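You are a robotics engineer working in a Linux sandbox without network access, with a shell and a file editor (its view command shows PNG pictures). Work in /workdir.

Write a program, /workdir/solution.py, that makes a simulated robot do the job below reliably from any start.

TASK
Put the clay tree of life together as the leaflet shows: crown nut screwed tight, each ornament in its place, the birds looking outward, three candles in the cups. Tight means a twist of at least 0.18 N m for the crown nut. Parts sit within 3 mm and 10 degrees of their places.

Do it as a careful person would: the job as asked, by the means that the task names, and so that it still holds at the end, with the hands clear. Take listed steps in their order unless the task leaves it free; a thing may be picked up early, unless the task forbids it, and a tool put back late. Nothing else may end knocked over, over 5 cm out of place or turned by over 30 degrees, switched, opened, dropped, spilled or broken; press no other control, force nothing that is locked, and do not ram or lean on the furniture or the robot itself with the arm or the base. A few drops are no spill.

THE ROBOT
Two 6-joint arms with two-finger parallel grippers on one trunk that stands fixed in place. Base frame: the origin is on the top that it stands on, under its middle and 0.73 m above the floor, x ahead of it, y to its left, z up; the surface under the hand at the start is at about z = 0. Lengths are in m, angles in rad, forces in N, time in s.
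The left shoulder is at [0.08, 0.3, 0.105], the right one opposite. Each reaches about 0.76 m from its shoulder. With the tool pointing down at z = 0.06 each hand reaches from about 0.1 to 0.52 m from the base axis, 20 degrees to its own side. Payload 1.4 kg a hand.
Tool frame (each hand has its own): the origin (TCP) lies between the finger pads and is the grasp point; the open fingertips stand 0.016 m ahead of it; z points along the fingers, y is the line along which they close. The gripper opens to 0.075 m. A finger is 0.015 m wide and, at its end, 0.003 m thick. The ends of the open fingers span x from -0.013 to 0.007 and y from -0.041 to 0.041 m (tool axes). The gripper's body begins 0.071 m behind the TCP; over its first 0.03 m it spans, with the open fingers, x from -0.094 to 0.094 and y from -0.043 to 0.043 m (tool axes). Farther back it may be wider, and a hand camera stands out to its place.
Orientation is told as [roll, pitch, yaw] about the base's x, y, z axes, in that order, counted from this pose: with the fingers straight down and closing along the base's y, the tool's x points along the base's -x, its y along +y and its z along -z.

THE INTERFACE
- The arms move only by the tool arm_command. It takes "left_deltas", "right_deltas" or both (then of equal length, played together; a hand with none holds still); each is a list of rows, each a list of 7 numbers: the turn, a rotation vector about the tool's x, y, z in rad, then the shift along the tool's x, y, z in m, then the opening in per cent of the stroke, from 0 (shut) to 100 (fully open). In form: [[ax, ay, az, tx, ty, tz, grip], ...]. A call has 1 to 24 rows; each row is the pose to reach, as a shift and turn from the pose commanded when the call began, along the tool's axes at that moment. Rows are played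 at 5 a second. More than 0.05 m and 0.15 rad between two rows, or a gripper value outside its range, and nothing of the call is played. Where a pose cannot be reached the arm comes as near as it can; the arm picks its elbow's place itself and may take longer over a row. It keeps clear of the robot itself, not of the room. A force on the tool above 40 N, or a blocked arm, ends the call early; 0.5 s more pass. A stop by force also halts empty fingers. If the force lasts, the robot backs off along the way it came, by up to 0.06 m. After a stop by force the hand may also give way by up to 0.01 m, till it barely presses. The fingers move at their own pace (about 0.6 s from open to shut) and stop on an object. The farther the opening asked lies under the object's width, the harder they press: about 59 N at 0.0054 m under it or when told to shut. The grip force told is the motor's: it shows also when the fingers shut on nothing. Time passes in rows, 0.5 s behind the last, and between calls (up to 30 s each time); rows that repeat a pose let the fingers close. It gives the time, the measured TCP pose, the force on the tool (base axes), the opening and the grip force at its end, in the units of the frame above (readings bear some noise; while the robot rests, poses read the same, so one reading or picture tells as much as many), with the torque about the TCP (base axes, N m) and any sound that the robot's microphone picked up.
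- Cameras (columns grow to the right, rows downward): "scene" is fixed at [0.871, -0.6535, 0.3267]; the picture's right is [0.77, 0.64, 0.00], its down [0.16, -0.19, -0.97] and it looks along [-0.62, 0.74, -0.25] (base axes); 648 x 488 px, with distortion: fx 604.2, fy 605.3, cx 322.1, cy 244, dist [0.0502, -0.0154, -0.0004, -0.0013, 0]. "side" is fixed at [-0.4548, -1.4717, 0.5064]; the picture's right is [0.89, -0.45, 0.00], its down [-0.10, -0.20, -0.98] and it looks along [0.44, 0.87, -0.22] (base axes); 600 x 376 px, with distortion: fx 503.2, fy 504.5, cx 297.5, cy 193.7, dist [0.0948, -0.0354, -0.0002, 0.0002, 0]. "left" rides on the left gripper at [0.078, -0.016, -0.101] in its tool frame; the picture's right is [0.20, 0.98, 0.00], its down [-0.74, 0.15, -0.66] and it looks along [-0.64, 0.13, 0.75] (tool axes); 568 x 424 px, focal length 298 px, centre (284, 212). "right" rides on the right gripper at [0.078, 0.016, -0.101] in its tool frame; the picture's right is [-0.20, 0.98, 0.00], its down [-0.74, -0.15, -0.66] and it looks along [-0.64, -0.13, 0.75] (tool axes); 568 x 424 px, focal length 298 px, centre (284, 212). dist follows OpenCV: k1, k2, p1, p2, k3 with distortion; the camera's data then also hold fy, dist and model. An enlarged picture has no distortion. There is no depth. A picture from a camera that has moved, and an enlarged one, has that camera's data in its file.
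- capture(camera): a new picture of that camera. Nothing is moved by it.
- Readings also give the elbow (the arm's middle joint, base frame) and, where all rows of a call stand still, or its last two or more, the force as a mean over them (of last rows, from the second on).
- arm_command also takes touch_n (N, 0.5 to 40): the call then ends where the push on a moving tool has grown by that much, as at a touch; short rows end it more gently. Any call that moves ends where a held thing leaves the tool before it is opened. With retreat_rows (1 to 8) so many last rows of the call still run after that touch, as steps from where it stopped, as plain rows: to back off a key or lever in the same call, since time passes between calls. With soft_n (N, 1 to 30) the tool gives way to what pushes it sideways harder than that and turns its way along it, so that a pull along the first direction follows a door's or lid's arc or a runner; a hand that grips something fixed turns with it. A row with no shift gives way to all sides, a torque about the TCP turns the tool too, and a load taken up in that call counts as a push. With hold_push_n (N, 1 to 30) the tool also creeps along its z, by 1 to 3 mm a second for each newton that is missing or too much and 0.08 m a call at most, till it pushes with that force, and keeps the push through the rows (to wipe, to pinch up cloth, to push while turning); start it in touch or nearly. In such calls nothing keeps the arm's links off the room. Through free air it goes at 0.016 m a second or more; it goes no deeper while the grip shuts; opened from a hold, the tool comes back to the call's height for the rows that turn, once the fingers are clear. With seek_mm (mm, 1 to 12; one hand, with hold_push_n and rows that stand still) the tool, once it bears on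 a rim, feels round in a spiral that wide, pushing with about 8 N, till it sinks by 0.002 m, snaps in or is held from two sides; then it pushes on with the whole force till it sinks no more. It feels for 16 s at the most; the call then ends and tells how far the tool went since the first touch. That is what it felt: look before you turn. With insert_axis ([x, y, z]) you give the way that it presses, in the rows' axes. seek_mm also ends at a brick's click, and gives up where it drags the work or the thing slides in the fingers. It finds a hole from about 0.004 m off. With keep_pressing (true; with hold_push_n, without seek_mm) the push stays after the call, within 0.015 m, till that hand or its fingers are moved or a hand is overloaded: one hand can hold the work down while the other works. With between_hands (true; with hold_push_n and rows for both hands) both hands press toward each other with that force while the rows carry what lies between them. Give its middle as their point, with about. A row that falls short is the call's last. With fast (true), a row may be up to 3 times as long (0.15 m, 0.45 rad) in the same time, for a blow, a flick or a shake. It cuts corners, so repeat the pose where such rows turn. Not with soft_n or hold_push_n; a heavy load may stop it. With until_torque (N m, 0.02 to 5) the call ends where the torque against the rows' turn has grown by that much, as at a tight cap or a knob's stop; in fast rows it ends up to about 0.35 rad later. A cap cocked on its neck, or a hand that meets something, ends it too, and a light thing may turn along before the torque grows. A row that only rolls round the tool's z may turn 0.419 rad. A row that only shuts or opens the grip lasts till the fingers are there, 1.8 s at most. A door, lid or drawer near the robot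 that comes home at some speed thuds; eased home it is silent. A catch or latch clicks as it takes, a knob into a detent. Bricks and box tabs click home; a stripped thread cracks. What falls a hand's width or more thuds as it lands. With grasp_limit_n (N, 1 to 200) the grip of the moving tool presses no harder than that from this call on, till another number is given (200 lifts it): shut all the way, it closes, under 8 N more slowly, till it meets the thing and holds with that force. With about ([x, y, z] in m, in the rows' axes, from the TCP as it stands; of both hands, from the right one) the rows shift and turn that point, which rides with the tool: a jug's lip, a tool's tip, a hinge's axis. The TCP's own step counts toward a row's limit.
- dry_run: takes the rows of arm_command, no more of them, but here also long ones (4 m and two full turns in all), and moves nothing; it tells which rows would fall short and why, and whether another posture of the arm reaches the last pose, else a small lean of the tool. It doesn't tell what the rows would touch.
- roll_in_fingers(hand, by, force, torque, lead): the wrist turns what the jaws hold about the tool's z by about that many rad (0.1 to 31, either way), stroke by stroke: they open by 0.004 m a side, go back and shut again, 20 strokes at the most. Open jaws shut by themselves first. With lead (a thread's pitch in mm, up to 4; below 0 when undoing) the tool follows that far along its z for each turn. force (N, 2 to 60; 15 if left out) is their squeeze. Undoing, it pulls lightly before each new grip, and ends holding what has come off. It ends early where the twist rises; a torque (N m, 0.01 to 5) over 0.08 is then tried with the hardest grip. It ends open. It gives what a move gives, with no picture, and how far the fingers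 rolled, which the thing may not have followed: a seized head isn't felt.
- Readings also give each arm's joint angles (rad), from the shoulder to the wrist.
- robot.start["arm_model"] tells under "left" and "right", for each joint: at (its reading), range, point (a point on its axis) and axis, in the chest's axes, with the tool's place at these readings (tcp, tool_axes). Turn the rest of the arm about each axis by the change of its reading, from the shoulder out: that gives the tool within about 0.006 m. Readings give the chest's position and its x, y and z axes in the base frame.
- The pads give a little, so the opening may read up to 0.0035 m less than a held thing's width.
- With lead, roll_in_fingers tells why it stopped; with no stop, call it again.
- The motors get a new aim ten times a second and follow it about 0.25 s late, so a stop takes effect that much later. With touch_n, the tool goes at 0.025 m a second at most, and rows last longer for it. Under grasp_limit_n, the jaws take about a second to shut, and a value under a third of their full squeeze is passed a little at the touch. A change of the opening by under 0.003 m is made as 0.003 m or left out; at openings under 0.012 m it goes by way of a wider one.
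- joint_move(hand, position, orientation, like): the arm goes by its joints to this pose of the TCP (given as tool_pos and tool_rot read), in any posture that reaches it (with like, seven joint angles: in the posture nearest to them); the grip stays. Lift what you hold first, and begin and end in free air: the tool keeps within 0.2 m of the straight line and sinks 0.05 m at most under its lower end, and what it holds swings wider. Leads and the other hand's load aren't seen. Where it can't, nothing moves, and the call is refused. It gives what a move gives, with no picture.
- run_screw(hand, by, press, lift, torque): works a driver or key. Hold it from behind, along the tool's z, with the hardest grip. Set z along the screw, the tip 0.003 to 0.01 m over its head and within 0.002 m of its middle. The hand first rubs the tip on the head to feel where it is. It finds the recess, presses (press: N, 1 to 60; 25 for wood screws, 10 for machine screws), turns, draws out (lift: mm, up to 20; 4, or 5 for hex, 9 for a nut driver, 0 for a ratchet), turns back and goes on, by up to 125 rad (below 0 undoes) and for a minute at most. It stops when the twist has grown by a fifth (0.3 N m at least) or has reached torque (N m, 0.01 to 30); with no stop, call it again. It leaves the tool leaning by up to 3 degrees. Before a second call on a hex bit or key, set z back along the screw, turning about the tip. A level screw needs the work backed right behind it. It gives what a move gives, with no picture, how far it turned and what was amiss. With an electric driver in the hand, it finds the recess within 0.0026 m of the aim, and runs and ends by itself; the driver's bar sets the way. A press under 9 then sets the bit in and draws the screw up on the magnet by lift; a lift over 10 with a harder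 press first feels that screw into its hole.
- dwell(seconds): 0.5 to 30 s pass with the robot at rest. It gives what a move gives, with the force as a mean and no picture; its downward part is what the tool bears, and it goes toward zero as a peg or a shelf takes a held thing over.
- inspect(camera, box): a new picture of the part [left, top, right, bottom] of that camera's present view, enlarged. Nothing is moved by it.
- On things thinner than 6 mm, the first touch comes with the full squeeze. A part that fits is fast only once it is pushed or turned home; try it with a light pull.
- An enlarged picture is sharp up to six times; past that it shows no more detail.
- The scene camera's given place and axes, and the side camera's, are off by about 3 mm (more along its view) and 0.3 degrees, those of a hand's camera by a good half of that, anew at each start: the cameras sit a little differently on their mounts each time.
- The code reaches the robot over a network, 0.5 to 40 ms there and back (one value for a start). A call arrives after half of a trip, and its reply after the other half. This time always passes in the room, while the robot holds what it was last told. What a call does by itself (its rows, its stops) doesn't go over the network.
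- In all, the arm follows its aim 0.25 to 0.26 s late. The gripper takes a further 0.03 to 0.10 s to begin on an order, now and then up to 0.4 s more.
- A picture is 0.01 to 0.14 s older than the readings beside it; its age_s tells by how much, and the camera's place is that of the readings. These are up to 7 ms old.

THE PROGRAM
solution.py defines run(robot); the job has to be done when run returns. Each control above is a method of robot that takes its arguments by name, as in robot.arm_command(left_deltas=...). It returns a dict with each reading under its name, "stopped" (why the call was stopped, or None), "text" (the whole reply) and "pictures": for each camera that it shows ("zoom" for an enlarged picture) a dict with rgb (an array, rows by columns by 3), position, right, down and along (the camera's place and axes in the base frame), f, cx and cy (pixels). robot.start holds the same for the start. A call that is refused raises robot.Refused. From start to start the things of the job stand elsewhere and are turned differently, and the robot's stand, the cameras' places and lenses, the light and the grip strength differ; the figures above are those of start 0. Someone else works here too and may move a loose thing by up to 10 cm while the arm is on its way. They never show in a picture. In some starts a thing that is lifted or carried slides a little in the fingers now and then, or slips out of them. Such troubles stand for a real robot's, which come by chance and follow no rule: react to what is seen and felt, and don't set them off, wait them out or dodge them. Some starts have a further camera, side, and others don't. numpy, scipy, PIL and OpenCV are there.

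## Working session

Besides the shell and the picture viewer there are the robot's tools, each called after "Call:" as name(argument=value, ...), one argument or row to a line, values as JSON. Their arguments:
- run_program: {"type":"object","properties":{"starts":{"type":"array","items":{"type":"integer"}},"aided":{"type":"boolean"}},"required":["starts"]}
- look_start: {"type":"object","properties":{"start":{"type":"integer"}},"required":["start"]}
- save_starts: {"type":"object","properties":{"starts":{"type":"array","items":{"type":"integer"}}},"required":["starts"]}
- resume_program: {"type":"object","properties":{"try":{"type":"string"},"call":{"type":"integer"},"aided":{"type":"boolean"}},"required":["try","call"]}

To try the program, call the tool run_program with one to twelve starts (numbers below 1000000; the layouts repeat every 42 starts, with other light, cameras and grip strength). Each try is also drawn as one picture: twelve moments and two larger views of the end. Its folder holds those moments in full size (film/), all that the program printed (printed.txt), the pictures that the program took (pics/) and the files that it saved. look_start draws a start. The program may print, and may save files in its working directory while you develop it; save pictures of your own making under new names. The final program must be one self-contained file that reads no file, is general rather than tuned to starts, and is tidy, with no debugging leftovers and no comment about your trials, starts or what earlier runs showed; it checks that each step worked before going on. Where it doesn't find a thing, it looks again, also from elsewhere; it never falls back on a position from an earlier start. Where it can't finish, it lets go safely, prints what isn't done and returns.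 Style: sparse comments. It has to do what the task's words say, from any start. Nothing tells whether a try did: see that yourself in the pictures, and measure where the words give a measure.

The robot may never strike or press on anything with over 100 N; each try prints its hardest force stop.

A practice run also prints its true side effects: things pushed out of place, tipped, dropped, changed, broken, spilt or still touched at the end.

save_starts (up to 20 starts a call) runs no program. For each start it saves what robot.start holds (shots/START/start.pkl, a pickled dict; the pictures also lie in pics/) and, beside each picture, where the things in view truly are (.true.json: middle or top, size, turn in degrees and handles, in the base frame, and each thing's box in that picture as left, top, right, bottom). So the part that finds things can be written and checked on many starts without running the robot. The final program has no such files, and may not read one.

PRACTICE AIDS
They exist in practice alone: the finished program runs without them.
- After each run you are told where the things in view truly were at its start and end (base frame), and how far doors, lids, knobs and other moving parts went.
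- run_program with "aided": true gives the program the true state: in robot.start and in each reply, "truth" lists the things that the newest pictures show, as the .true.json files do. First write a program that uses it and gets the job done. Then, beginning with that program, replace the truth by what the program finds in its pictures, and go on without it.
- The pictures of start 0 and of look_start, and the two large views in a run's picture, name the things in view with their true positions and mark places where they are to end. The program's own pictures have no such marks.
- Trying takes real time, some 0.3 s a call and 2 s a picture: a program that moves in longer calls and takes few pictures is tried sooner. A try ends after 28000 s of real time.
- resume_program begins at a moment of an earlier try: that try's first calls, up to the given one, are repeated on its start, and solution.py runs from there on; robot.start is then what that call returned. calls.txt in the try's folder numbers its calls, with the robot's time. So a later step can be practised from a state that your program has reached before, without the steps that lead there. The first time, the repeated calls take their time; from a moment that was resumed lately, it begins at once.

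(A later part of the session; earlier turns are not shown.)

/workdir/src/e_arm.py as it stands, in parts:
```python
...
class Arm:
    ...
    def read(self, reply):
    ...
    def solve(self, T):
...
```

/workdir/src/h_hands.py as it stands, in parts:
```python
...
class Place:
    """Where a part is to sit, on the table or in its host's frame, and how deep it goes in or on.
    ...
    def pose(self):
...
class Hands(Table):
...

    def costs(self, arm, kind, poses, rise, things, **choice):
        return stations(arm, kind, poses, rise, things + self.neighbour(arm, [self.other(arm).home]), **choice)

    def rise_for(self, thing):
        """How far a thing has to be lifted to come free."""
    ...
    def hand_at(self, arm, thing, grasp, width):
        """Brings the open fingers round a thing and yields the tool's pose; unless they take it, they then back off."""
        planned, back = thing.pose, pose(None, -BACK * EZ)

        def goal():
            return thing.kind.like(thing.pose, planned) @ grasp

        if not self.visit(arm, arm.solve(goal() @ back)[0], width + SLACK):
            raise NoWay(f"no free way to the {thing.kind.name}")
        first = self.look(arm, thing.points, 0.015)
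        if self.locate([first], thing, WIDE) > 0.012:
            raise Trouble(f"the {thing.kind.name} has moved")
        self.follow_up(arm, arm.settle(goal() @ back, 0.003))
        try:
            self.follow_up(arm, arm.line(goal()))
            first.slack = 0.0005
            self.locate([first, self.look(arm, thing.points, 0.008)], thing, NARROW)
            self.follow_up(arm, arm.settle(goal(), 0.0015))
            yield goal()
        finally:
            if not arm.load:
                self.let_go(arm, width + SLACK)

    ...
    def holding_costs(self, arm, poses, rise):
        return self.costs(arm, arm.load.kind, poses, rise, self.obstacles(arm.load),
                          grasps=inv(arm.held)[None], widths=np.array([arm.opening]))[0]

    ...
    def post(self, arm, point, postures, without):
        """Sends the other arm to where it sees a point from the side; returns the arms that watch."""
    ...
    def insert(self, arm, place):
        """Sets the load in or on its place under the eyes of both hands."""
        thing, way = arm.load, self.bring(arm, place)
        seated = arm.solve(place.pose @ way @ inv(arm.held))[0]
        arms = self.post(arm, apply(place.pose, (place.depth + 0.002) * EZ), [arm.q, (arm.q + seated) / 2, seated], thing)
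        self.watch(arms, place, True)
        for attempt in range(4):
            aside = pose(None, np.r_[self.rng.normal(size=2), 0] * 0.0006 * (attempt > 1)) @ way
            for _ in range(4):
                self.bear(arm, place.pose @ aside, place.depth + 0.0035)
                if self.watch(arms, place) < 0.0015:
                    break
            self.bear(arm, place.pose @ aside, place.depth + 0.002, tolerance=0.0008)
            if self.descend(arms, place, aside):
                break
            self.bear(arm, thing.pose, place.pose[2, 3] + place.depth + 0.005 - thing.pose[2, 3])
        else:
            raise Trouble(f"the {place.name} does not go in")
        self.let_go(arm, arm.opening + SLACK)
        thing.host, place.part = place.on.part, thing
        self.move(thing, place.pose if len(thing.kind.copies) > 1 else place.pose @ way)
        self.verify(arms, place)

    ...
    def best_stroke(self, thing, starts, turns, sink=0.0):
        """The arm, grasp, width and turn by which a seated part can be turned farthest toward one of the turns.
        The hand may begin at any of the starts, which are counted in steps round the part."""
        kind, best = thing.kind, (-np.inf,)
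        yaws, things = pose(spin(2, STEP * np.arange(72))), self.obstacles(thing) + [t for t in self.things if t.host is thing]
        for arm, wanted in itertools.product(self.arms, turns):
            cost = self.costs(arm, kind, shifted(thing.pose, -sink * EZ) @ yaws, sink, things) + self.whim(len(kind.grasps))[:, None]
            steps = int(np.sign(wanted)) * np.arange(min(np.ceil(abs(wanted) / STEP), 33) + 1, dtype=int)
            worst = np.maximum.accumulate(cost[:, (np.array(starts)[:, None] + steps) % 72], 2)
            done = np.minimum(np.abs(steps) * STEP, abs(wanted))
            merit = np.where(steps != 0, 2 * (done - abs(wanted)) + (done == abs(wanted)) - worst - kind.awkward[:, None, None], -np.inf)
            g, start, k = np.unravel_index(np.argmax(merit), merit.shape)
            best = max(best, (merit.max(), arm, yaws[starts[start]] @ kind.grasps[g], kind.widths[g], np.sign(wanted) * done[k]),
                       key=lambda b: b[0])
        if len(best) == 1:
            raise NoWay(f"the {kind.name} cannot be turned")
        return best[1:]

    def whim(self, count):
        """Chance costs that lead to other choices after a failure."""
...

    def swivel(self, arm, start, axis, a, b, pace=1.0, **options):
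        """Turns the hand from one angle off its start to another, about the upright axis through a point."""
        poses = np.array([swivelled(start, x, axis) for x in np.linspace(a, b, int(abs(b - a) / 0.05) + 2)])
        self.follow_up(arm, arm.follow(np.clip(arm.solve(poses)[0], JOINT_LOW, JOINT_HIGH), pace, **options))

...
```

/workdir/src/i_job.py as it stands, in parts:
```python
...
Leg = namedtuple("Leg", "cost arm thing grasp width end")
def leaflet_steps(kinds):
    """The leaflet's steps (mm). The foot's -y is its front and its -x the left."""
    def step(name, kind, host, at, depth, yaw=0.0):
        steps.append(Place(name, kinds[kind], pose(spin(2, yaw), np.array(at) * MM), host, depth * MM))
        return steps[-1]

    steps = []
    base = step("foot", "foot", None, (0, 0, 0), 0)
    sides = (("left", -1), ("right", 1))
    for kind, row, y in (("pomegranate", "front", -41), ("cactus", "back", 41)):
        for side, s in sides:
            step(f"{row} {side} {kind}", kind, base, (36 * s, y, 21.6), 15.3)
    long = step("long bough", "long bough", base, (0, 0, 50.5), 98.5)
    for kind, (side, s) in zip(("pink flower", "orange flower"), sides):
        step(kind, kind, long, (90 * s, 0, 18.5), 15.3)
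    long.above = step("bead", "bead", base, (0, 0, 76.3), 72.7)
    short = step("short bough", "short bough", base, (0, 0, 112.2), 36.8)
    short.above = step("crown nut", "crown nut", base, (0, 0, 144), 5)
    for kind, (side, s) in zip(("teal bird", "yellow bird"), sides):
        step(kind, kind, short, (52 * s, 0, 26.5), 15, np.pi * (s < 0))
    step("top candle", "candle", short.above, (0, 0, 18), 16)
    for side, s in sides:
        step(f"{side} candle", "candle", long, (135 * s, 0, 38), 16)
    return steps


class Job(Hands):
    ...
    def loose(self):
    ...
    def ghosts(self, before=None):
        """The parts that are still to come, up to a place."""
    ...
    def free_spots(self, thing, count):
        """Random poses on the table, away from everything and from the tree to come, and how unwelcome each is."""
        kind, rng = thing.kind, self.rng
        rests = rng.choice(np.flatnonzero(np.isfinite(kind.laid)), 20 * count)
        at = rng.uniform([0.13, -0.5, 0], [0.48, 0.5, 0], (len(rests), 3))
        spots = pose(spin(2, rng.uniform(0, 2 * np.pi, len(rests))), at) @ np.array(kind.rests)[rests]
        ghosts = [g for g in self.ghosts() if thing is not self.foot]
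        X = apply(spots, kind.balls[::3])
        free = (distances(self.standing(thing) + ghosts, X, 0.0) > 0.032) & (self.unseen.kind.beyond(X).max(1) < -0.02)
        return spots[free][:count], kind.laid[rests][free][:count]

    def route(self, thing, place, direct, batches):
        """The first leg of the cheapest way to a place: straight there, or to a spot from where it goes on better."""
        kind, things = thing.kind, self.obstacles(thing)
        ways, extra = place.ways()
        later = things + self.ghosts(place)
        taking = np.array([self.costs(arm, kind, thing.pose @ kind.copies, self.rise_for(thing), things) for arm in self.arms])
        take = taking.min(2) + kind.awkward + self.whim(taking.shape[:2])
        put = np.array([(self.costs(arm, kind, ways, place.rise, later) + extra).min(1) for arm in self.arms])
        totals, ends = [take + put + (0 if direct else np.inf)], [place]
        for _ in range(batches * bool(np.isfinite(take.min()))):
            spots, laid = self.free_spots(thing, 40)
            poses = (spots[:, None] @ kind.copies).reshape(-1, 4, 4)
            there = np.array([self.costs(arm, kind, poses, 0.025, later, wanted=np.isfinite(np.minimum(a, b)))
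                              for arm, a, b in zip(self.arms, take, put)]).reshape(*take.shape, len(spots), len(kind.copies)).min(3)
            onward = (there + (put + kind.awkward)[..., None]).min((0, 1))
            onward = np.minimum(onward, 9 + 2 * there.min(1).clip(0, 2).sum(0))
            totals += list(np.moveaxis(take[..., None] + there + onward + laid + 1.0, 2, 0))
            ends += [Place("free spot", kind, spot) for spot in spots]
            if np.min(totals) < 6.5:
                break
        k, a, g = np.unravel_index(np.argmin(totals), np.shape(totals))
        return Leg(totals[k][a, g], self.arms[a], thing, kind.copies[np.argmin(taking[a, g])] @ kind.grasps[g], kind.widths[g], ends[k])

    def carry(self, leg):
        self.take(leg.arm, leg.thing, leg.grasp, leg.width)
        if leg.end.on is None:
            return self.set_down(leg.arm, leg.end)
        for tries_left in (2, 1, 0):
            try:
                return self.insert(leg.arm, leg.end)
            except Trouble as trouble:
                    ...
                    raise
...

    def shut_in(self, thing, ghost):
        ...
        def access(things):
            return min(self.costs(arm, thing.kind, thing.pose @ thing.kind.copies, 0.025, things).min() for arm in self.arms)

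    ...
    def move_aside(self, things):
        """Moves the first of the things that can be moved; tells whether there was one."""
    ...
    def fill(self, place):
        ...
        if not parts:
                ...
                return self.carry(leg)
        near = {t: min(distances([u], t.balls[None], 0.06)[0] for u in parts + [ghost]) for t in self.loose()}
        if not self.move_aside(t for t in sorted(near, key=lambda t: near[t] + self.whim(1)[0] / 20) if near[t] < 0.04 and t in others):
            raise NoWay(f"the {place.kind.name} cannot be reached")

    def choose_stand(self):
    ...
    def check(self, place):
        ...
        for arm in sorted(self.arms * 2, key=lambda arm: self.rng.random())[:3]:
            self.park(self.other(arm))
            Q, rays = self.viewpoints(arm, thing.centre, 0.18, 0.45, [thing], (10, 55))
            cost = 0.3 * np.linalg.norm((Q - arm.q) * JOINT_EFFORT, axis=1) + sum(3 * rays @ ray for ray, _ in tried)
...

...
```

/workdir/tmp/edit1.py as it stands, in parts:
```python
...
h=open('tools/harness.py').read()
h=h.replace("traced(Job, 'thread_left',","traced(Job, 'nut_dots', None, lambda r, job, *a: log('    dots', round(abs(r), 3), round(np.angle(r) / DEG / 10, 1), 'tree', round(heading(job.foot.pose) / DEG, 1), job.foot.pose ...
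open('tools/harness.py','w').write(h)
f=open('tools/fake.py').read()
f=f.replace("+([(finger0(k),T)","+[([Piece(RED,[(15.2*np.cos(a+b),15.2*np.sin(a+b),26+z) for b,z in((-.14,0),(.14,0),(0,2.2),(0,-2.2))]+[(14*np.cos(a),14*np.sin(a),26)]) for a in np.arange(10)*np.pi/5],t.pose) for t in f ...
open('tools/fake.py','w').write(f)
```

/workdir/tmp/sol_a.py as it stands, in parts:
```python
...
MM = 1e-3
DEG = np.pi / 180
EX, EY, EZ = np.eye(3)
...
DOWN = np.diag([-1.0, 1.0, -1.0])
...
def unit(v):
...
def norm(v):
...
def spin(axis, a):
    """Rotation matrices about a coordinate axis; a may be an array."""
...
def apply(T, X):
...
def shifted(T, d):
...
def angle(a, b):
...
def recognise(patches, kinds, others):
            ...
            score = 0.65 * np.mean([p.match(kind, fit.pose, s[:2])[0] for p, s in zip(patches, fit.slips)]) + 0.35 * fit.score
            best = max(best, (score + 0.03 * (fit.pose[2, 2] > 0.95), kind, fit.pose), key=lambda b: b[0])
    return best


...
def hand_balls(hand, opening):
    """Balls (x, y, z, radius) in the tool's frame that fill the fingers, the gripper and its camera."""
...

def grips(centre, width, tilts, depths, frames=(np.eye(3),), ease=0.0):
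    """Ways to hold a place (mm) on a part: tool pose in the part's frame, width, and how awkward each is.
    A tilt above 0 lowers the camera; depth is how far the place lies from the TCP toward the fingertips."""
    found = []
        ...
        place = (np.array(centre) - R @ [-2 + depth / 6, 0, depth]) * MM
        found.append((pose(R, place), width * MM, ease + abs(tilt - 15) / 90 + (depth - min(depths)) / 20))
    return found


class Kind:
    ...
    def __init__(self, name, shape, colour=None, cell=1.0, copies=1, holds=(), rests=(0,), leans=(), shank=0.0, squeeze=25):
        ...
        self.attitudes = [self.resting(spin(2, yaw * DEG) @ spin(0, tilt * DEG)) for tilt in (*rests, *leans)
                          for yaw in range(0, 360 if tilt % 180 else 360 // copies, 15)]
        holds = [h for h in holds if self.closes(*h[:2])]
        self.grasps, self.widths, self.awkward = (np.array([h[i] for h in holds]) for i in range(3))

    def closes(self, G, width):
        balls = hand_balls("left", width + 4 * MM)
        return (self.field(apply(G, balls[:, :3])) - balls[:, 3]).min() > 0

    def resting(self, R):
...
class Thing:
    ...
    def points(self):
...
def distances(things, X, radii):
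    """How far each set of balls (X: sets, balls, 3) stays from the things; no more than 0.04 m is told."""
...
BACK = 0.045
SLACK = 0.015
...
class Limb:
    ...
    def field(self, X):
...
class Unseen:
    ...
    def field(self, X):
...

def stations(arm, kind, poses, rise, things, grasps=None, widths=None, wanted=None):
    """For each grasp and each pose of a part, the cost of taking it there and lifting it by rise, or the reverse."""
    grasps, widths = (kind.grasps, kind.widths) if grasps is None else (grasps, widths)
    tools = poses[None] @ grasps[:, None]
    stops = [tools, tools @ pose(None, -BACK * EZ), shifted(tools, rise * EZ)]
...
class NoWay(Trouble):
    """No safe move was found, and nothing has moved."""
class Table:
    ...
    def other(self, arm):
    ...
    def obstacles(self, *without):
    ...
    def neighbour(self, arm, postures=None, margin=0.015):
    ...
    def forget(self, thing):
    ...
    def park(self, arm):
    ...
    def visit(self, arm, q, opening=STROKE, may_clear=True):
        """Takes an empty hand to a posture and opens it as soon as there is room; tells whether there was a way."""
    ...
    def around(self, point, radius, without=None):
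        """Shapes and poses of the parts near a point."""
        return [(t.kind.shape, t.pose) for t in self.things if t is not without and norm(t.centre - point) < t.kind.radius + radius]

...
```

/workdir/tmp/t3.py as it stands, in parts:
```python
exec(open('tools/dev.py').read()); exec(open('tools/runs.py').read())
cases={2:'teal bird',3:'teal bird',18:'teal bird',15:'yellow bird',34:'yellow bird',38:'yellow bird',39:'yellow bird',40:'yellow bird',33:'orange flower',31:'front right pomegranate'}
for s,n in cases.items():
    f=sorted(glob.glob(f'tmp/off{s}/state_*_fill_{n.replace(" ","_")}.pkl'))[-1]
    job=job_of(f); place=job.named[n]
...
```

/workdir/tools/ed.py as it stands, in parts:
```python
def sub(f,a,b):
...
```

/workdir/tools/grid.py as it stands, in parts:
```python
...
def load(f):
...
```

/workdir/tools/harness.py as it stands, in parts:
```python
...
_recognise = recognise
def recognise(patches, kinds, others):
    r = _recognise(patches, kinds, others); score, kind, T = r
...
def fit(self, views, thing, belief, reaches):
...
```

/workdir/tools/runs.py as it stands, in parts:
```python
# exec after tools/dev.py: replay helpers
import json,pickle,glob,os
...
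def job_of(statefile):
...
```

```bash
cd /workdir && grep -n -A32 "FILL crown nut" runs/024_start35/log.txt | head -60 | cut -c1-150; for s in 2 14 21 25 33; do grep HITS tmp/b_a/$s.txt | cut -c1-300; done; for s in 11 16 17 21 24 26; do echo == $s; grep TROUBLE tmp/b_a/$s.log | cut -c1-160; done
```

```text
369:FILL crown nut [call 379 t 495 real 697]
370-  carry crown nut [ 201.8 -121.2   17. ] tilt 0 left cost 0.79 w 30.0 in part 30 on table 30 -> crown nut [307.1  34.7 144. ] [call 379 t 495 real
371-       locate crown nut 1 0.82 deg [-0.  -0.3  0. ] mm [ 1.1 -1.1  0. ] d178 c382
372-       locate crown nut 2 0.69 deg [-0.1 -0.4 -0. ] mm [1.9 0.4 0.4] d179 c385
373-    pinch 30.0 -> 29.4 25.4
374-    bear 25.0 off [ 0.1 -0.4 -2.7] tilt 0.0 F [-0.8, -0.2, -1.5] w 29.4
375-       fit_load crown nut 1 0.58 deg [1.6 1.9 0. ] mm [ 2.8 -3.5 -0.8] d180 c389
376-    insert [call 389 t 509 real 711]
377-    post 2 [ -87.2 -215.4   40.8] own [-94.9  83.1  87.5] [call 391 t 516 real 721]
378-       follow_host foot 2 0.77 deg [-0.   0.  -0.6] mm [-0.7  1.  -0.2]  c393
379-       anchored foot 1 0.57 deg [0.  0.1 0. ] mm [ 0.   1.  -0.4]  c393
380-       anchored foot 1 0.76 deg [-0.1  0.1 -0.4] mm [-0.9  1.2 -0.9]  c393
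381-       fit_load crown nut 2 0.71 deg [-0.1 -0.2 -0. ] mm [-3.4  1.9  1.5] d181 c393
382-    bear 8.5 off [-0.5  0.9  0.3] tilt 0.3 F [0.0, 0.2, -0.1] w 29.4
383-       anchored foot 1 0.62 deg [-0.1  0.1 -0. ] mm [ 0.3  0.8 -0.6]  c396
384-       anchored foot 1 0.27 deg [-0. -0. -0.] mm [-0.6  0.1  0.1] d183 c396
385-       fit_load crown nut 1 0.69 deg [-0.3 -0.2 -0. ] mm [ 0.4 -0.1 -0.5] d184 c396
386-    bear 7.0 off [ 0.1 -0.2  0.1] tilt 0.1 F [1.6, -1.4, 0.3] w 29.4
387-    descend [call 398 t 520 real 729]
388-    bear 0.0 off [ 0.5 -0.9  1.9] tilt 0.6 F [0.6, -0.6, 3.0] w 29.4
389-       anchored foot 1 0.42 deg [0.1 0.  0. ] mm [ 0.   0.9 -0.4]  c401
390-       anchored foot 1 0.31 deg [-0. -0.  0.] mm [-1.   0.4 -0.1] d185 c401
391-       fit_load crown nut 2 0.48 deg [ 2.6  3.  -0. ] mm [-0.2  1.  -0.8] d186 c401
392-    bear -1.0 off [ 0.3 -0.7  2.5] tilt 0.5 F [0.0, -0.7, 2.2] w 29.4
393-       follow_host foot 2 0.78 deg [ 0.   0.  -0.5] mm [-0.5  0.9 -0.4]  c406
394-       anchored foot 1 0.0 deg [0. 0. 0.] mm [0. 0. 0.] d188 c406
395-       anchored foot 1 0.78 deg [-0.1  0.1 -0.3] mm [-0.7  1.1 -1.1]  c406
396-       sits crown nut 1 0.65 deg [-1.2  0.5 -0. ] mm [-0.8  0.7  1. ] d189 c406
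397-SCREW crown nut [call 406 t 525 real 746]
398-    stroke left w 30.0 tilt 50 by -125
399-       locate crown nut 1 0.7 deg [-0.2  1.2  0. ] mm [-0.6 -0.6  1.4] d190 c409
400-       locate crown nut 2 0.58 deg [-0.1 -0.2  0. ] mm [-0.3  1.  -0.1] d191 c411
401-    post 2 [   3.5 -291.    50.2] own [-117.9  -48.5   28.4] [call 412 t 540 real 761]
--
601:FILL crown nut [call 743 t 1162 real 2198]
602-    search [call 743 t 1162 real 2198]
603-      299 rec1 crown nut 0.49 [340.1 -26.9  17.2] tilt 12 low -1.9
604-      300 rec1 crown nut 0.28 [ 358.3 -267.7   15.2] tilt 96 low -1.3
605-      301 rec1 crown nut 0.31 [ 306.6 -392.6   17. ] tilt 1 low -0.2
606-      302 rec1 crown nut 0.38 [ 308.4 -410.7   17. ] tilt 1 low -0.2
607-      303 rec1 crown nut 0.09 [ 163.1 -423.4   17. ] tilt 0 low 0.0
608-      304 rec1 crown nut 0.21 [ 209.5 -292.5   17. ] tilt 0 low 0.0
609-      305 rec1 crown nut 0.11 [ 214.5 -341.4   17. ] tilt 0 low 0.0
610-      306 rec1 crown nut 0.16 [  20.6 -160.6   17. ] tilt 0 low -0.0
611-      307 rec1 crown nut 0.43 [364.8 -45.8  16.9] tilt 5 low -1.1
612-      308 rec1 crown nut 0.42 [364.8 -45.5  16.9] tilt 4 low -0.9
613-      309 rec1 crown nut 0.36 [243.2 552.   17. ] tilt 5 low -1.0
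614-      310 rec1 crown nut 0.35 [243.8 551.6  17. ] tilt 4 low -0.9
615-      311 rec1 crown nut 0.29 [ 323.7 -346.2   17.1] tilt 5 low -0.8
616-      312 rec1 crown nut 0.41 [ 333.6 -368.4   17.1] tilt 14 low -2.2
617-      313 rec1 crown nut 0.30 [ 392.3 -186.8   17.1] tilt 9 low -1.5
618-      314 rec1 crown nut 0.27 [ 322.7 -345.    17.1] tilt 8 low -1.4
619-      315 rec1 crown nut 0.40 [ 333.5 -368.2   17.2] tilt 12 low -1.9
620-      316 rec1 crown nut 0.21 [ 380.8 -109.4   15. ] tilt 89 low -0.0
621-      317 rec1 crown nut 0.36 [243.7 550.6  17. ] tilt 3 low -0.5
622-      318 rec1 crown nut 0.34 [240.7 551.2  17. ] tilt 5 low -1.0
623-      319 rec1 crown nut 0.49 [337.8 -22.2  17.3] tilt 14 low -2.2
624-      320 rec1 crown nut 0.25 [ 361.6 -239.6   17. ] tilt 2 low -0.4
625-      321 rec1 crown nut 0.27 [373.8 -36.5  16.9] tilt 4 low -0.9
626-      322 rec1 crown nut 0.51 [382.4 -30.   16.7] tilt 2 low -0.8
HITS 1 [(299.5, 'right', 'long bough', np.float64(-0.0136))]
HITS 47 [(516.1, 'left', 'table', np.float64(-0.0028)), (516.3, 'left', 'table', np.float64(-0.0029)), (517.0, 'left', 'table', np.float64(-0.0054)), (517.2, 'left', 'table', np.float64(-0.0093)), (517.4, 'left', 'table', np.float64(-0.0139)), (517.6, 'left', 'table', np.float64(-0.0173)), (517.8, '
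HITS 3 [(326.5, 'right', 'long bough', np.float64(-0.014)), (326.7, 'right', 'long bough', np.float64(-0.016)), (326.9, 'right', 'long bough', np.float64(-0.0098))]
HITS 7 [(312.4, 'right', 'crown nut', np.float64(-0.006)), (312.6, 'right', 'crown nut', np.float64(-0.008)), (312.8, 'right', 'crown nut', np.float64(-0.008)), (313.0, 'right', 'crown nut', np.float64(-0.008)), (313.7, 'right', 'crown nut', np.float64(-0.008)), (314.4, 'right', 'crown nut', np.floa
HITS 4 [(284.2, 'right', 'table', np.float64(-0.0026)), (284.4, 'right', 'table', np.float64(-0.004)), (284.6, 'right', 'table', np.float64(-0.004)), (285.3, 'right', 'table', np.float64(-0.004))]
== 11
  !! TROUBLE NoWay no free way for the arm ['insert', 'post', '<genexpr>', 'visit', 'travel'] [call 146 t 223 real 25]
  !! TROUBLE NoWay no free way for the arm ['insert', 'post', '<genexpr>', 'visit', 'travel'] [call 146 t 223 real 27]
  !! TROUBLE NoWay no free way for the arm ['insert', 'post', '<genexpr>', 'visit', 'travel'] [call 146 t 223 real 29]
  !! TROUBLE NoWay no free way for the arm ['insert', 'post', '<genexpr>', 'visit', 'travel'] [call 270 t 355 real 42]
  !! TROUBLE NoWay no free way for the arm ['insert', 'post', '<genexpr>', 'visit', 'travel'] [call 294 t 382 real 47]
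  !! TROUBLE NoWay no free way for the arm ['insert', 'post', '<genexpr>', 'visit', 'travel'] [call 294 t 382 real 48]
  !! TROUBLE NoWay no free way for the arm ['insert', 'post', '<genexpr>', 'visit', 'travel'] [call 294 t 382 real 50]
  !! TROUBLE NoWay no free way for the arm ['insert', 'post', '<genexpr>', 'visit', 'travel'] [call 294 t 382 real 52]
  !! TROUBLE NoWay no free way for the arm ['insert', 'post', '<genexpr>', 'visit', 'travel'] [call 294 t 382 real 54]
  !! TROUBLE NoWay no free way for the arm ['insert', 'post', '<genexpr>', 'visit', 'travel'] [call 294 t 382 real 56]
== 16
  !! TROUBLE NoWay no free way for the arm ['insert', 'post', '<genexpr>', 'visit', 'travel'] [call 172 t 235 real 28]
  !! TROUBLE NoWay no free way for the arm ['insert', 'post', '<genexpr>', 'visit', 'travel'] [call 172 t 235 real 29]
  !! TROUBLE NoWay no free way for the arm ['insert', 'post', '<genexpr>', 'visit', 'travel'] [call 172 t 235 real 31]
  !! TROUBLE NoWay no free way for the arm ['insert', 'post', '<genexpr>', 'visit', 'travel'] [call 172 t 235 real 32]
  !! TROUBLE NoWay no free way for the arm ['insert', 'post', '<genexpr>', 'visit', 'travel'] [call 172 t 235 real 34]
  !! TROUBLE NoWay no free way for the arm ['insert', 'post', '<genexpr>', 'visit', 'travel'] [call 172 t 235 real 36]
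  !! TROUBLE NoWay no free way for the arm ['insert', 'post', '<genexpr>', 'visit', 'travel'] [call 599 t 837 real 69]
  !! TROUBLE NoWay no free way for the arm ['insert', 'post', '<genexpr>', 'visit', 'travel'] [call 599 t 837 real 70]
  !! TROUBLE NoWay no free way for the arm ['insert', 'post', '<genexpr>', 'visit', 'travel'] [call 599 t 837 real 72]
== 17
  !! TROUBLE NoWay no free way for the arm ['insert', 'post', '<genexpr>', 'visit', 'travel'] [call 284 t 357 real 42]
  !! TROUBLE NoWay no free way for the arm ['insert', 'post', '<genexpr>', 'visit', 'travel'] [call 284 t 357 real 44]
  !! TROUBLE NoWay no free way for the arm ['insert', 'post', '<genexpr>', 'visit', 'travel'] [call 284 t 357 real 46]
  !! TROUBLE NoWay no free way for the arm ['insert', 'post', '<genexpr>', 'visit', 'travel'] [call 284 t 357 real 48]
  !! TROUBLE NoWay no free way for the arm ['insert', 'post', '<genexpr>', 'visit', 'travel'] [call 308 t 382 real 52]
  !! TROUBLE NoWay no free way for the arm ['__enter__', 'hand_at', 'visit', 'travel', 'park', 'travel'] [call 323 t 393 real 57]
  !! TROUBLE NoWay no free way to the bead ['fill', 'carry', 'take', '__enter__', 'hand_at'] [call 323 t 393 real 57]
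  !! TROUBLE Trouble the crown nut is not where it was ['carry', 'take', '__enter__', 'hand_at', 'locate'] [call 385 t 476 real 64]
== 21
  !! TROUBLE NoWay no free way for the arm ['insert', 'post', '<genexpr>', 'visit', 'travel'] [call 152 t 218 real 28]
  !! TROUBLE NoWay no free way for the arm ['insert', 'post', '<genexpr>', 'visit', 'travel'] [call 152 t 218 real 30]
  !! TROUBLE NoWay no free way for the arm ['insert', 'post', '<genexpr>', 'visit', 'travel'] [call 152 t 218 real 32]
  !! TROUBLE NoWay no free way for the arm ['insert', 'post', '<genexpr>', 'visit', 'travel'] [call 152 t 218 real 33]
  !! TROUBLE NoWay no free way for the arm ['insert', 'post', '<genexpr>', 'visit', 'travel'] [call 152 t 218 real 35]
  !! TROUBLE NoWay no free way for the arm ['insert', 'post', '<genexpr>', 'visit', 'travel'] [call 262 t 326 real 50]
  !! TROUBLE NoWay no free way for the arm ['insert', 'post', '<genexpr>', 'visit', 'travel'] [call 262 t 326 real 51]
  !! TROUBLE NoWay no free way for the arm ['insert', 'post', '<genexpr>', 'visit', 'travel'] [call 262 t 326 real 52]
  !! TROUBLE NoWay no free way for the arm ['insert', 'post', '<genexpr>', 'visit', 'travel'] [call 262 t 326 real 53]
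== 24
  !! TROUBLE NoWay no free way for the arm ['insert', 'post', '<genexpr>', 'visit', 'travel'] [call 190 t 279 real 34]
  !! TROUBLE NoWay no free way for the arm ['insert', 'post', '<genexpr>', 'visit', 'travel'] [call 190 t 279 real 35]
  !! TROUBLE NoWay no free way for the arm ['insert', 'post', '<genexpr>', 'visit', 'travel'] [call 190 t 279 real 37]
  !! TROUBLE NoWay no free way for the arm ['insert', 'post', '<genexpr>', 'visit', 'travel'] [call 190 t 279 real 38]
  !! TROUBLE NoWay no free way for the arm ['insert', 'post', '<genexpr>', 'visit', 'travel'] [call 190 t 279 real 39]
  !! TROUBLE NoWay no free way for the arm ['insert', 'post', '<genexpr>', 'visit', 'travel'] [call 312 t 412 real 50]
  !! TROUBLE NoWay no free way for the arm ['insert', 'post', '<genexpr>', 'visit', 'travel'] [call 312 t 412 real 51]
== 26
  !! TROUBLE NoWay no free way for the arm ['__enter__', 'hand_at', 'visit', 'travel', 'park', 'travel'] [call 192 t 271 real 31]
  !! TROUBLE NoWay no free way to the cactus ['fill', 'carry', 'take', '__enter__', 'hand_at'] [call 192 t 271 real 31]
  !! TROUBLE NoWay no free way for the arm ['recover', 'withdraw', 'travel', 'park', 'travel'] [call 192 t 271 real 32]
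  !! TROUBLE NoWay no free way for the arm ['recover', 'withdraw', 'travel', 'park', 'travel'] [call 192 t 271 real 33]
  !! TROUBLE NoWay no free way for the arm ['recover', 'withdraw', 'travel', 'park', 'travel'] [call 192 t 271 real 34]
  !! TROUBLE NoWay no free way for the arm ['recover', 'withdraw', 'travel', 'park', 'travel'] [call 192 t 271 real 36]
  !! TROUBLE NoWay no free way for the arm ['recover', 'withdraw', 'travel', 'park', 'travel'] [call 192 t 271 real 37]
  !! TROUBLE NoWay no free way for the arm ['recover', 'withdraw', 'travel', 'park', 'travel'] [call 192 t 271 real 38]
  !! TROUBLE NoWay no free way for the arm ['recover', 'withdraw', 'travel', 'park', 'travel'] [call 192 t 271 real 38]
  !! TROUBLE NoWay no free way for the arm ['recover', 'withdraw', 'travel', 'park', 'travel'] [call 192 t 271 real 39]
  !! TROUBLE NoWay no free way for the arm ['recover', 'withdraw', 'travel', 'park', 'travel'] [call 192 t 271 real 40]
```

```bash
cd /workdir && cat tools/ed.py && python - <<'E'
import sys; sys.path.insert(0,'tools'); from ed import sub
# recognition: things do not hover
sub('c','''def recognise(patches, kinds, others):''','''def hovers(points, others):
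    low = np.r_[points[np.argmin(points[:, 2])] - 0.008 * EZ, 1]
    return low[2] > 0 and not any((piece.planes @ inv(T) @ low).max() < 0.008 for shape, T in others for piece in shape)


def recognise(patches, kinds, others):''')
sub('c','''            best = max(best, (score + 0.03 * (fit.pose[2, 2] > 0.95), kind, fit.pose), key=lambda b: b[0])''',
'''            score += 0.03 * (fit.pose[2, 2] > 0.95) - 0.27 * hovers(apply(fit.pose, kind.points), others)
            best = max(best, (score, kind, fit.pose), key=lambda b: b[0])''')
sub('d','for yaw in range(0, 360 if tilt % 180 else 360 // copies, 15)]','for yaw in range(0, 360 if tilt % 180 else max(360 // copies, 45), 15)]')
sub('g','''        """Shapes and poses of the parts near a point."""
        return [(t.kind.shape, t.pose) for t in self.things if t is not without and norm(t.centre - point) < t.kind.radius + radius]''',
'''        """Shapes and poses of the parts and racks near a point."""
        things = self.things + [t for t in self.fixtures if "rack" in t.kind.name]
        return [(t.kind.shape, t.pose) for t in things if t is not without and norm(t.centre - point) < t.kind.radius + radius]''')
# holds as one record
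sub('d','''        holds = [h for h in holds if self.closes(*h[:2])]
        self.grasps, self.widths, self.awkward = (np.array([h[i] for h in holds]) for i in range(3))
''','''        self.holds = [h for h in holds if self.closes(h)]
''')
sub('d','''    def closes(self, G, width):
        balls = hand_balls("left", width + 4 * MM)
        return (self.field(apply(G, balls[:, :3])) - balls[:, 3]).min() > 0
''','''    def closes(self, hold):
        balls = hand_balls("left", hold.width + 4 * MM)
        return (self.field(apply(hold.grasp, balls[:, :3])) - balls[:, 3]).min() > 0

    def spare_holds(self, T):
        """Further ways to hold it as it lies in this pose: from above, wherever two faces oppose each other."""
        skin, found = apply(T, self.field.skin), []
        for yaw, tilt in itertools.product(range(0, 360, 15), range(-45, 46, 15)):
            R = spin(2, yaw * DEG) @ DOWN @ spin(1, -tilt * DEG)
            tip = np.r_[apply(T, self.centre)[:2], skin[:, 2].min() + 0.003 + 0.006 * abs(R[2, 0])]
            for shift in sorted(np.arange(-0.024, 0.025, 0.003), key=abs):
                tool = pose(R, tip + shift * unit(R[:, 0] * [1, 1, 0]) - 0.016 * R[:, 2])
                middle, width = between_pads(apply(inv(tool), skin))
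                hold = Hold(inv(T) @ tool @ pose(None, middle * EY), 0.002 * np.round(width / 0.002), 1 + abs(tilt) / 90)
                if 0.003 < width < 0.055 and self.closes(hold):
                    found.append(hold)
                    break
        return found
''')
sub('d','''def grips(centre, width, tilts, depths, frames=(np.eye(3),), ease=0.0):
    """Ways to hold a place (mm) on a part: tool pose in the part's frame, width, and how awkward each is.
    A tilt above 0 lowers the camera; depth is how far the place lies from the TCP toward the fingertips."""''','''# A way to hold a part: the tool's pose in the part's frame, the width there, and how awkward it is.
Hold = namedtuple("Hold", "grasp width awkward")


def between_pads(X):
    """Middle and width of the points (tool's frame) that the pads would close on; no width unless it is a sure hold."""
    beyond = np.max([X[:, 2] - 0.016, X[:, 0] - 0.006, 0.6 * X[:, 2] - 0.8 * X[:, 0] - 0.014], 0)
    inner, outer = X[beyond < -0.002], X[beyond < 0.001]
    if len(inner) < 20 or np.ptp(outer[:, 1]) > np.ptp(inner[:, 1]) + 0.0015:
        return 0.0, 0.0
    low, high = outer[:, 1].min(), outer[:, 1].max()
    apart = cdist(outer[outer[:, 1] < low + 0.0007, ::2], outer[outer[:, 1] > high - 0.0007, ::2]).min()
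    return (low + high) / 2, (high - low) * (apart < 0.12 * (high - low))


def grips(centre, width, tilts, depths, frames=(np.eye(3),), ease=0.0):
    """Ways to hold a place (mm) on a part. A tilt above 0 lowers the camera; depth is how far the place lies from
    the TCP toward the fingertips."""''')
sub('d','found.append((pose(R, place), width * MM,','found.append(Hold(pose(R, place), width * MM,')
sub('f','''def stations(arm, kind, poses, rise, things, grasps=None, widths=None, wanted=None):
    """For each grasp and each pose of a part, the cost of taking it there and lifting it by rise, or the reverse."""
    grasps, widths = (kind.grasps, kind.widths) if grasps is None else (grasps, widths)
''','''def stations(arm, holds, poses, rise, things, wanted=None):
    """For each hold and each pose of a part, the cost of taking it there and lifting it by rise, or the reverse."""
    grasps, widths, _ = map(np.array, zip(*holds))
''')
sub('h','''    def costs(self, arm, kind, poses, rise, things, **choice):
        return stations(arm, kind, poses, rise, things + self.neighbour(arm, [self.other(arm).home]), **choice)''',
'''    def costs(self, arm, holds, poses, rise, things, wanted=None):
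        return stations(arm, holds, poses, rise, things + self.neighbour(arm, [self.other(arm).home]), wanted)''')
sub('h','''        return self.costs(arm, arm.load.kind, poses, rise, self.obstacles(arm.load),
                          grasps=inv(arm.held)[None], widths=np.array([arm.opening]))[0]''','''        return self.costs(arm, [Hold(inv(arm.held), arm.opening, 0)], poses, rise, self.obstacles(arm.load))[0]''')
sub('h','''        if not self.visit(arm, arm.solve(goal() @ back)[0], width + SLACK):''','''        self.park(self.other(arm))
        if not self.visit(arm, arm.solve(goal() @ back)[0], width + SLACK):''')
sub('h','''            cost = self.costs(arm, kind, shifted(thing.pose, -sink * EZ) @ yaws, sink, things) + self.whim(len(kind.grasps))[:, None]
''','''            cost = self.costs(arm, kind.holds, shifted(thing.pose, -sink * EZ) @ yaws, sink, things) + self.unease(kind.holds)[:, None]
''')
sub('h','''(done == abs(wanted)) - worst - kind.awkward[:, None, None], -np.inf)''','''(done == abs(wanted)) - worst, -np.inf)''')
sub('h','''            best = max(best, (merit.max(), arm, yaws[starts[start]] @ kind.grasps[g], kind.widths[g], np.sign(wanted) * done[k]),
                       key=lambda b: b[0])''','''            grasp, width, _ = kind.holds[g]
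            best = max(best, (merit.max(), arm, yaws[starts[start]] @ grasp, width, np.sign(wanted) * done[k]), key=lambda b: b[0])''')
sub('h','''    def swivel(self, arm, start''','''    def unease(self, holds):
        return [hold.awkward for hold in holds] + self.whim(len(holds))

    def swivel(self, arm, start''')
sub('h','''        seated = arm.solve(place.pose @ way @ inv(arm.held))[0]
        arms = self.post(arm, apply(place.pose, (place.depth + 0.002) * EZ), [arm.q, (arm.q + seated) / 2, seated], thing)''',
'''        seated, backed = arm.solve(place.pose @ way @ inv(arm.held) @ pose(np.array([np.eye(3)] * 2), [0 * EZ, -BACK * EZ]))[0]
        arms = self.post(arm, apply(place.pose, (place.depth + 0.002) * EZ), [arm.q, (arm.q + seated) / 2, seated, backed], thing)''')
old=open('src/i_job.py').read(); a=old.index('    def route('); b=old.index('    def carry(')
sub('i',old[a:b],'''    def route(self, thing, place, direct, batches, without=()):
        """The first leg of the cheapest way to a place: straight there, or to a spot from where it goes on better."""
        kind, things = thing.kind, self.obstacles(thing, *without)
        ways, extra = place.ways()
        later = things + self.ghosts(place)
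        holds = kind.holds + (kind.spare_holds(thing.pose) if batches and thing.pose[2, 2] < 0.9 else [])
        unease = self.unease(holds)
        taking = np.array([self.costs(arm, holds, thing.pose @ kind.copies, self.rise_for(thing), things) for arm in self.arms])
        take = taking.min(2) + unease + self.whim((2, 1))
        put = np.array([(self.costs(arm, holds, ways, place.rise, later) + extra).min(1) for arm in self.arms])
        wanted = (take <= np.sort(take, None)[:60].max()) & np.isfinite(take)
        wanted |= np.isfinite(put) & (np.arange(len(holds)) < len(kind.holds))
        totals, ends = [take + put + (0 if direct else np.inf)], [place]
        for _ in range(batches * bool(np.isfinite(take.min()))):
            spots, laid = self.free_spots(thing, 40)
            poses = (spots[:, None] @ kind.copies).reshape(-1, 4, 4)
            there = np.array([self.costs(arm, holds, poses, 0.025, later, w) for arm, w in zip(self.arms, wanted)])
            there = there.reshape(*take.shape, len(spots), len(kind.copies)).min(3)
            onward = (there + (put + unease)[..., None]).min((0, 1))
            onward = np.minimum(onward, 9 + 2 * there.min(1).clip(0, 2).sum(0))
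            totals += list(np.moveaxis(take[..., None] + there + onward + laid + 1.0, 2, 0))
            ends += [Place("free spot", kind, spot) for spot in spots]
            if np.min(totals) < 6.5:
                break
        k, a, g = np.unravel_index(np.argmin(totals), np.shape(totals))
        return Leg(totals[k][a, g], self.arms[a], thing, kind.copies[np.argmin(taking[a, g])] @ holds[g].grasp, holds[g].width, ends[k])

''')
sub('i','''min(self.costs(arm, thing.kind, thing.pose @ thing.kind.copies, 0.025, things).min() for arm in self.arms)''','''min(self.costs(arm, thing.kind.holds, thing.pose @ thing.kind.copies, 0.025, things).min() for arm in self.arms)''')
sub('i','''        near = {t: min(distances([u], t.balls[None], 0.06)[0] for u in parts + [ghost]) for t in self.loose()}
        if not self.move_aside(t for t in sorted(near, key=lambda t: near[t] + self.whim(1)[0] / 20) if near[t] < 0.04 and t in others):
            raise NoWay(f"the {place.kind.name} cannot be reached")
''','''        near = sorted(others, key=lambda t: min(norm(t.centre - u.centre) for u in parts + [ghost]) - t.kind.radius)[:4]
        for without in [[t] for t in near] + [near]:
            if any(np.isfinite(self.route(t, place, True, 2, without).cost) for t in parts) and self.move_aside(without):
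                return
        for thing in parts:
            self.forget(thing)
        raise NoWay(f"the {place.kind.name} cannot be reached")
''')
sub('i','''        return spots[free][:count], kind.laid[rests][free][:count]''','''        crowd = distances([t for t in self.loose() if t is not thing], spots[free][:count, None, :3, 3], 0.07).clip(-0.04)
        return spots[free][:count], kind.laid[rests][free][:count] + 15 * (0.04 - crowd)''')
E
cat > tmp/t6.py <<'E'
exec(open('tools/dev.py').read()); exec(open('tools/runs.py').read())
import time
cases={2:'teal bird',3:'teal bird',18:'teal bird',15:'yellow bird',34:'yellow bird',38:'yellow bird',39:'yellow bird',40:'yellow bird',33:'orange flower',31:'front right pomegranate',37:'front right pomegranate'}
for s,n in cases.items():
    f=sorted(glob.glob(f'tmp/off{s}/state_*_fill_{n.replace(" ","_")}.pkl'))[-1]
    job=job_of(f); place=job.named[n]
    for t in job.loose():
        if t.kind is not place.kind: continue
        k=t.kind; t0=time.time(); H=k.spare_holds(t.pose); t1=time.time()
        print('==',s,n,(t.centre*1e3).round(),'tilt',round(angle(t.pose[:3,2],EZ)/DEG),len(H),'spare',Counter(round(h.width*1e3) for h in H),round(t1-t0,1))
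        print('    take',[np.isfinite(job.costs(a,H,t.pose[None],.025,job.obstacles(t))).sum() for a in job.arms] if H else None)
        leg=job.route(t,place,True,4); print('    leg',round(leg.cost,2),leg.arm.hand,leg.width,'table tilt',round(angle((t.pose@leg.grasp)[:3,2],-EZ)/DEG),leg.end.name,leg.end.pose[:3,3],round(angle(leg.end.pose[:3,2],EZ)/DEG),round(time.time()-t1,1))
E
python tmp/t6.py
```

```text
def sub(f,a,b):
    f='/workdir/'+(f if '/' in f else [p for p in __import__('glob').glob('/workdir/src/%s_*.py'%f)][0][9:])
    s=open(f).read(); assert s.count(a)==1,(f,s.count(a),a); open(f,'w').write(s.replace(a,b))
== 2 teal bird [229. 180.   7.] tilt 90 138 spare Counter({40: 51, 48: 33, 50: 14, 6: 9, 38: 9, 26: 8, 28: 5, 42: 4, 24: 2, 22: 1, 14: 1, 34: 1}) 0.1
    take [np.int64(37), np.int64(14)]
    leg 3.25 left 0.042 table tilt 15 teal bird [0.32 0.12 0.14] 0 1.0
== 3 teal bird [189. 207.   7.] tilt 90 145 spare Counter({40: 46, 48: 33, 26: 16, 42: 14, 50: 13, 38: 10, 6: 8, 28: 3, 30: 1, 34: 1}) 0.1
    take [np.int64(58), np.int64(20)]
    leg 3.07 left 0.04 table tilt 30 teal bird [0.34 0.01 0.14] 0 1.0
== 18 teal bird [471.  79.   9.] tilt 74 139 spare Counter({40: 44, 26: 22, 42: 20, 38: 15, 50: 12, 34: 10, 28: 9, 36: 5, 14: 1, 16: 1}) 0.2
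    take [np.int64(4), np.int64(2)]
    leg 4.95 left 0.026000000000000002 table tilt 30 teal bird [0.27 0.04 0.14] 0 0.8
== 15 yellow bird [536.  75.   7.] tilt 90 148 spare Counter({40: 52, 48: 27, 50: 24, 26: 12, 38: 10, 32: 9, 6: 4, 8: 3, 10: 3, 14: 1, 22: 1, 28: 1, 24: 1}) 0.1
    take [np.int64(5), np.int64(2)]
    leg 4.98 left 0.04 table tilt 45 yellow bird [ 0.28 -0.01  0.14] 0 0.8
== 34 yellow bird [ 25. 106.   7.] tilt 90 151 spare Counter({40: 52, 50: 35, 48: 23, 38: 11, 24: 11, 32: 5, 6: 4, 10: 3, 26: 3, 28: 1, 8: 1, 34: 1, 14: 1}) 0.1
    take [np.int64(24), np.int64(9)]
    leg 4.3 left 0.04 table tilt 15 yellow bird [ 0.25 -0.04  0.14] 0 0.9
== 38 yellow bird [106. 169.   7.] tilt 90 148 spare Counter({40: 51, 48: 41, 50: 14, 38: 12, 42: 11, 26: 10, 6: 3, 36: 3, 28: 2, 30: 1}) 0.1
    take [np.int64(18), np.int64(9)]
    leg 3.4 right 0.04 table tilt 30 yellow bird [ 0.28 -0.05  0.14] 0 0.9
== 39 yellow bird [545. 467.   7.] tilt 90 148 spare Counter({40: 60, 48: 44, 50: 14, 38: 12, 26: 10, 28: 3, 6: 3, 16: 1, 42: 1}) 0.1
    take [np.int64(23), np.int64(0)]
    leg 8.32 left 0.04 table tilt 30 free spot [0.25 0.23 0.01] 90 1.4
== 40 yellow bird [106. 138.  11.] tilt 67 117 spare Counter({40: 33, 36: 18, 26: 17, 42: 17, 50: 14, 28: 7, 34: 7, 24: 3, 10: 1}) 0.2
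    take [np.int64(48), np.int64(30)]
    leg 3.03 left 0.05 table tilt 15 yellow bird [ 0.28 -0.05  0.14] 0 1.1
== 33 orange flower [419. 378.  18.] tilt 180 168 spare Counter({30: 168}) 0.0
    take [np.int64(75), np.int64(0)]
    leg inf left 0.029500000000000002 table tilt 120 orange flower [ 0.28 -0.09  0.07] 0 6.6
== 31 front right pomegranate [157. 286.  13.] tilt 68 154 spare Counter({30: 116, 28: 17, 32: 15, 38: 5, 36: 1}) 0.1
    take [np.int64(8), np.int64(0)]
    leg 6.1 left 0.038 table tilt 15 free spot [0.12 0.08 0.  ] 68 2.8
== 37 front right pomegranate [410.  50.  21.] tilt 146 151 spare Counter({30: 135, 28: 16}) 0.1
    take [np.int64(45), np.int64(24)]
    leg inf left 0.028 table tilt 115 front right pomegranate [ 0.25 -0.    0.02] 0 7.8
```

```bash
cd /workdir && python - <<'E'
import sys; sys.path.insert(0,'tools'); from ed import sub
sub('i','''        wanted = (take <= np.sort(take, None)[:60].max()) & np.isfinite(take)
        wanted |= np.isfinite(put) & (np.arange(len(holds)) < len(kind.holds))
''','''        put[:, len(kind.holds):] = np.inf
        wanted = np.isfinite(np.minimum(take, put))
''')
sub('d','''        """Further ways to hold it as it lies in this pose: from above, wherever two faces oppose each other."""''',
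'''        """Further ways to shift it as it lies in this pose: from above, wherever two faces oppose each other."""''')
old=open('src/d_world.py').read(); a=old.index('            for shift in sorted(np.arange(-0.024'); b=old.index('        return found\n',a)
sub('d',old[a:b],'''            sure = []
            for shift in np.arange(-0.024, 0.025, 0.003):
                tool = pose(R, tip + shift * unit(R[:, 0] * [1, 1, 0]) - 0.016 * R[:, 2])
                middle, width = between_pads(apply(inv(tool), skin))
                awkward = 0.3 + abs(tilt) / 90 + 20 * abs(shift) + 50 * max(width - 0.03, 0)
                if 0.003 < width < 0.055:
                    sure.append(Hold(inv(T) @ tool @ pose(None, middle * EY), 0.002 * np.round(width / 0.002), awkward))
            found += sorted(filter(self.closes, sure), key=lambda hold: hold.awkward)[:1]
''')
E
python tmp/t6.py
```

```text
== 2 teal bird [229. 180.   7.] tilt 90 138 spare Counter({40: 31, 48: 26, 6: 15, 50: 14, 38: 11, 26: 8, 34: 8, 28: 5, 10: 5, 22: 3, 42: 2, 24: 2, 36: 2, 18: 2, 30: 1, 20: 1, 32: 1, 14: 1}) 0.4
    take [np.int64(35), np.int64(15)]
    leg 6.81 left 0.022 table tilt 0 free spot [0.15 0.13 0.01] 90 2.6
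== 3 teal bird [189. 207.   7.] tilt 90 145 spare Counter({40: 30, 48: 26, 26: 16, 6: 13, 50: 13, 38: 13, 42: 7, 34: 7, 20: 4, 10: 4, 28: 3, 18: 2, 30: 2, 36: 2, 14: 1, 24: 1, 12: 1}) 0.4
    take [np.int64(57), np.int64(23)]
    leg 6.36 left 0.026000000000000002 table tilt 0 free spot [0.26 0.32 0.01] 90 1.6
== 18 teal bird [471.  79.   9.] tilt 74 139 spare Counter({40: 38, 26: 24, 42: 20, 50: 12, 34: 11, 38: 11, 28: 9, 10: 6, 36: 4, 16: 2, 20: 1, 14: 1}) 0.4
    take [np.int64(3), np.int64(2)]
    leg inf left 0.014 table tilt 98 teal bird [0.27 0.04 0.14] 0 1.6
== 15 yellow bird [536.  75.   7.] tilt 90 148 spare Counter({40: 34, 48: 22, 26: 21, 6: 18, 38: 12, 50: 9, 32: 9, 10: 6, 20: 5, 22: 4, 8: 3, 34: 2, 14: 1, 28: 1, 24: 1}) 0.4
    take [np.int64(6), np.int64(4)]
    leg 7.12 left 0.022 table tilt 30 free spot [0.35 0.28 0.01] 90 1.8
== 34 yellow bird [ 25. 106.   7.] tilt 90 151 spare Counter({40: 34, 48: 19, 50: 19, 6: 17, 26: 13, 38: 12, 24: 11, 32: 5, 10: 4, 34: 4, 8: 3, 22: 3, 20: 3, 18: 2, 28: 1, 14: 1}) 0.4
    take [np.int64(26), np.int64(10)]
    leg 7.29 left 0.024 table tilt 15 free spot [0.17 0.18 0.01] 90 2.3
== 38 yellow bird [106. 169.   7.] tilt 90 148 spare Counter({40: 38, 48: 29, 6: 18, 10: 15, 50: 14, 26: 11, 36: 5, 38: 4, 20: 4, 42: 3, 34: 2, 28: 2, 16: 2, 30: 1}) 0.4
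    take [np.int64(24), np.int64(11)]
    leg 6.83 left 0.006 table tilt 0 free spot [ 0.12 -0.09  0.01] 90 2.2
== 39 yellow bird [545. 467.   7.] tilt 90 148 spare Counter({40: 39, 48: 29, 6: 19, 10: 16, 50: 14, 26: 10, 38: 6, 24: 4, 20: 3, 28: 3, 16: 2, 34: 1, 42: 1, 36: 1}) 0.4
    take [np.int64(24), np.int64(0)]
    leg 7.81 left 0.026000000000000002 table tilt 15 free spot [0.3  0.21 0.01] 90 2.0
== 40 yellow bird [106. 138.  11.] tilt 67 117 spare Counter({40: 30, 36: 18, 26: 17, 42: 17, 50: 13, 28: 7, 34: 7, 24: 4, 20: 2, 6: 1, 10: 1}) 0.4
    take [np.int64(48), np.int64(29)]
    leg inf left 0.014 table tilt 101 yellow bird [ 0.28 -0.05  0.14] 0 2.0
== 33 orange flower [419. 378.  18.] tilt 180 168 spare Counter({30: 168}) 0.4
    take [np.int64(75), np.int64(0)]
    leg inf left 0.029500000000000002 table tilt 120 orange flower [ 0.28 -0.09  0.07] 0 9.0
== 31 front right pomegranate [157. 286.  13.] tilt 68 154 spare Counter({30: 119, 28: 17, 32: 16, 38: 2}) 0.4
    take [np.int64(7), np.int64(0)]
    leg 5.63 left 0.03 table tilt 30 free spot [0.14 0.24 0.  ] 68 3.4
== 37 front right pomegranate [410.  50.  21.] tilt 146 151 spare Counter({30: 135, 28: 16}) 0.5
    take [np.int64(45), np.int64(24)]
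    leg 7.64 left 0.03 table tilt 45 free spot [0.47 0.04 0.  ] 68 9.9
```

```bash
cd /workdir && cat > tmp/t7.py <<'E'
exec(open('tools/dev.py').read()); exec(open('tools/runs.py').read())
f=sorted(glob.glob(f'tmp/off33/state_*_fill_orange_flower.pkl'))[-1]
job=job_of(f); t=[t for t in job.loose() if t.kind.name=='orange flower'][0]; k=t.kind; arm=job.arms[0]
H=k.spare_holds(t.pose); take=job.costs(arm,H,t.pose@k.copies,.025,job.obstacles(t)).min(1)
tl=np.array([round(np.sign((t.pose@h.grasp)[2,0])*-angle((t.pose@h.grasp)[:3,2],-EZ)/DEG) for h in H]); print(Counter(tl[np.isfinite(take)]))
for a in (-45,-30,30,45):
    h=H[np.flatnonzero(tl==a)[0]]; G=t.pose@h.grasp; B=hand_balls('left',.045); print(a,'tcp z',G[2,3],'low',(apply(G,B[:,:3])[:,2]-B[:,3]).min())
    for r in (1,2):
        T=k.rests[r]@k.copies@h.grasp; low=(apply(T,B[:,:3])[...,2]-B[:,3]).min(1); print('   ',r,low.max(),np.arccos(-T[np.argmax(low),2,2])/DEG)
E
python tmp/t7.py
```

```text
Counter({np.int64(-30): 24, np.int64(-15): 24, np.int64(0): 24, np.int64(15): 24, np.int64(30): 24, np.int64(45): 24})
-45 tcp z 0.018956349186104015 low -0.01242842712474622
    1 -0.048658787829279605 78.13843811508754
    2 0.009921914831061302 42.22507186721854
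-30 tcp z 0.02025640646055099 low 0.00412583302491974
    1 -0.06697185706280095 111.79267932594959
    2 0.001705645714899933 59.024344803702405
30 tcp z 0.02025640646055099 low 0.003875833024919741
    1 -0.08422028911076603 91.0916211861422
    2 -0.029814034451683537 57.127162312769485
45 tcp z 0.01895634918610402 low 0.003938477631084995
    1 -0.061130485914200144 76.13347768813536
    2 -0.00202508620760998 42.2250718672169
```

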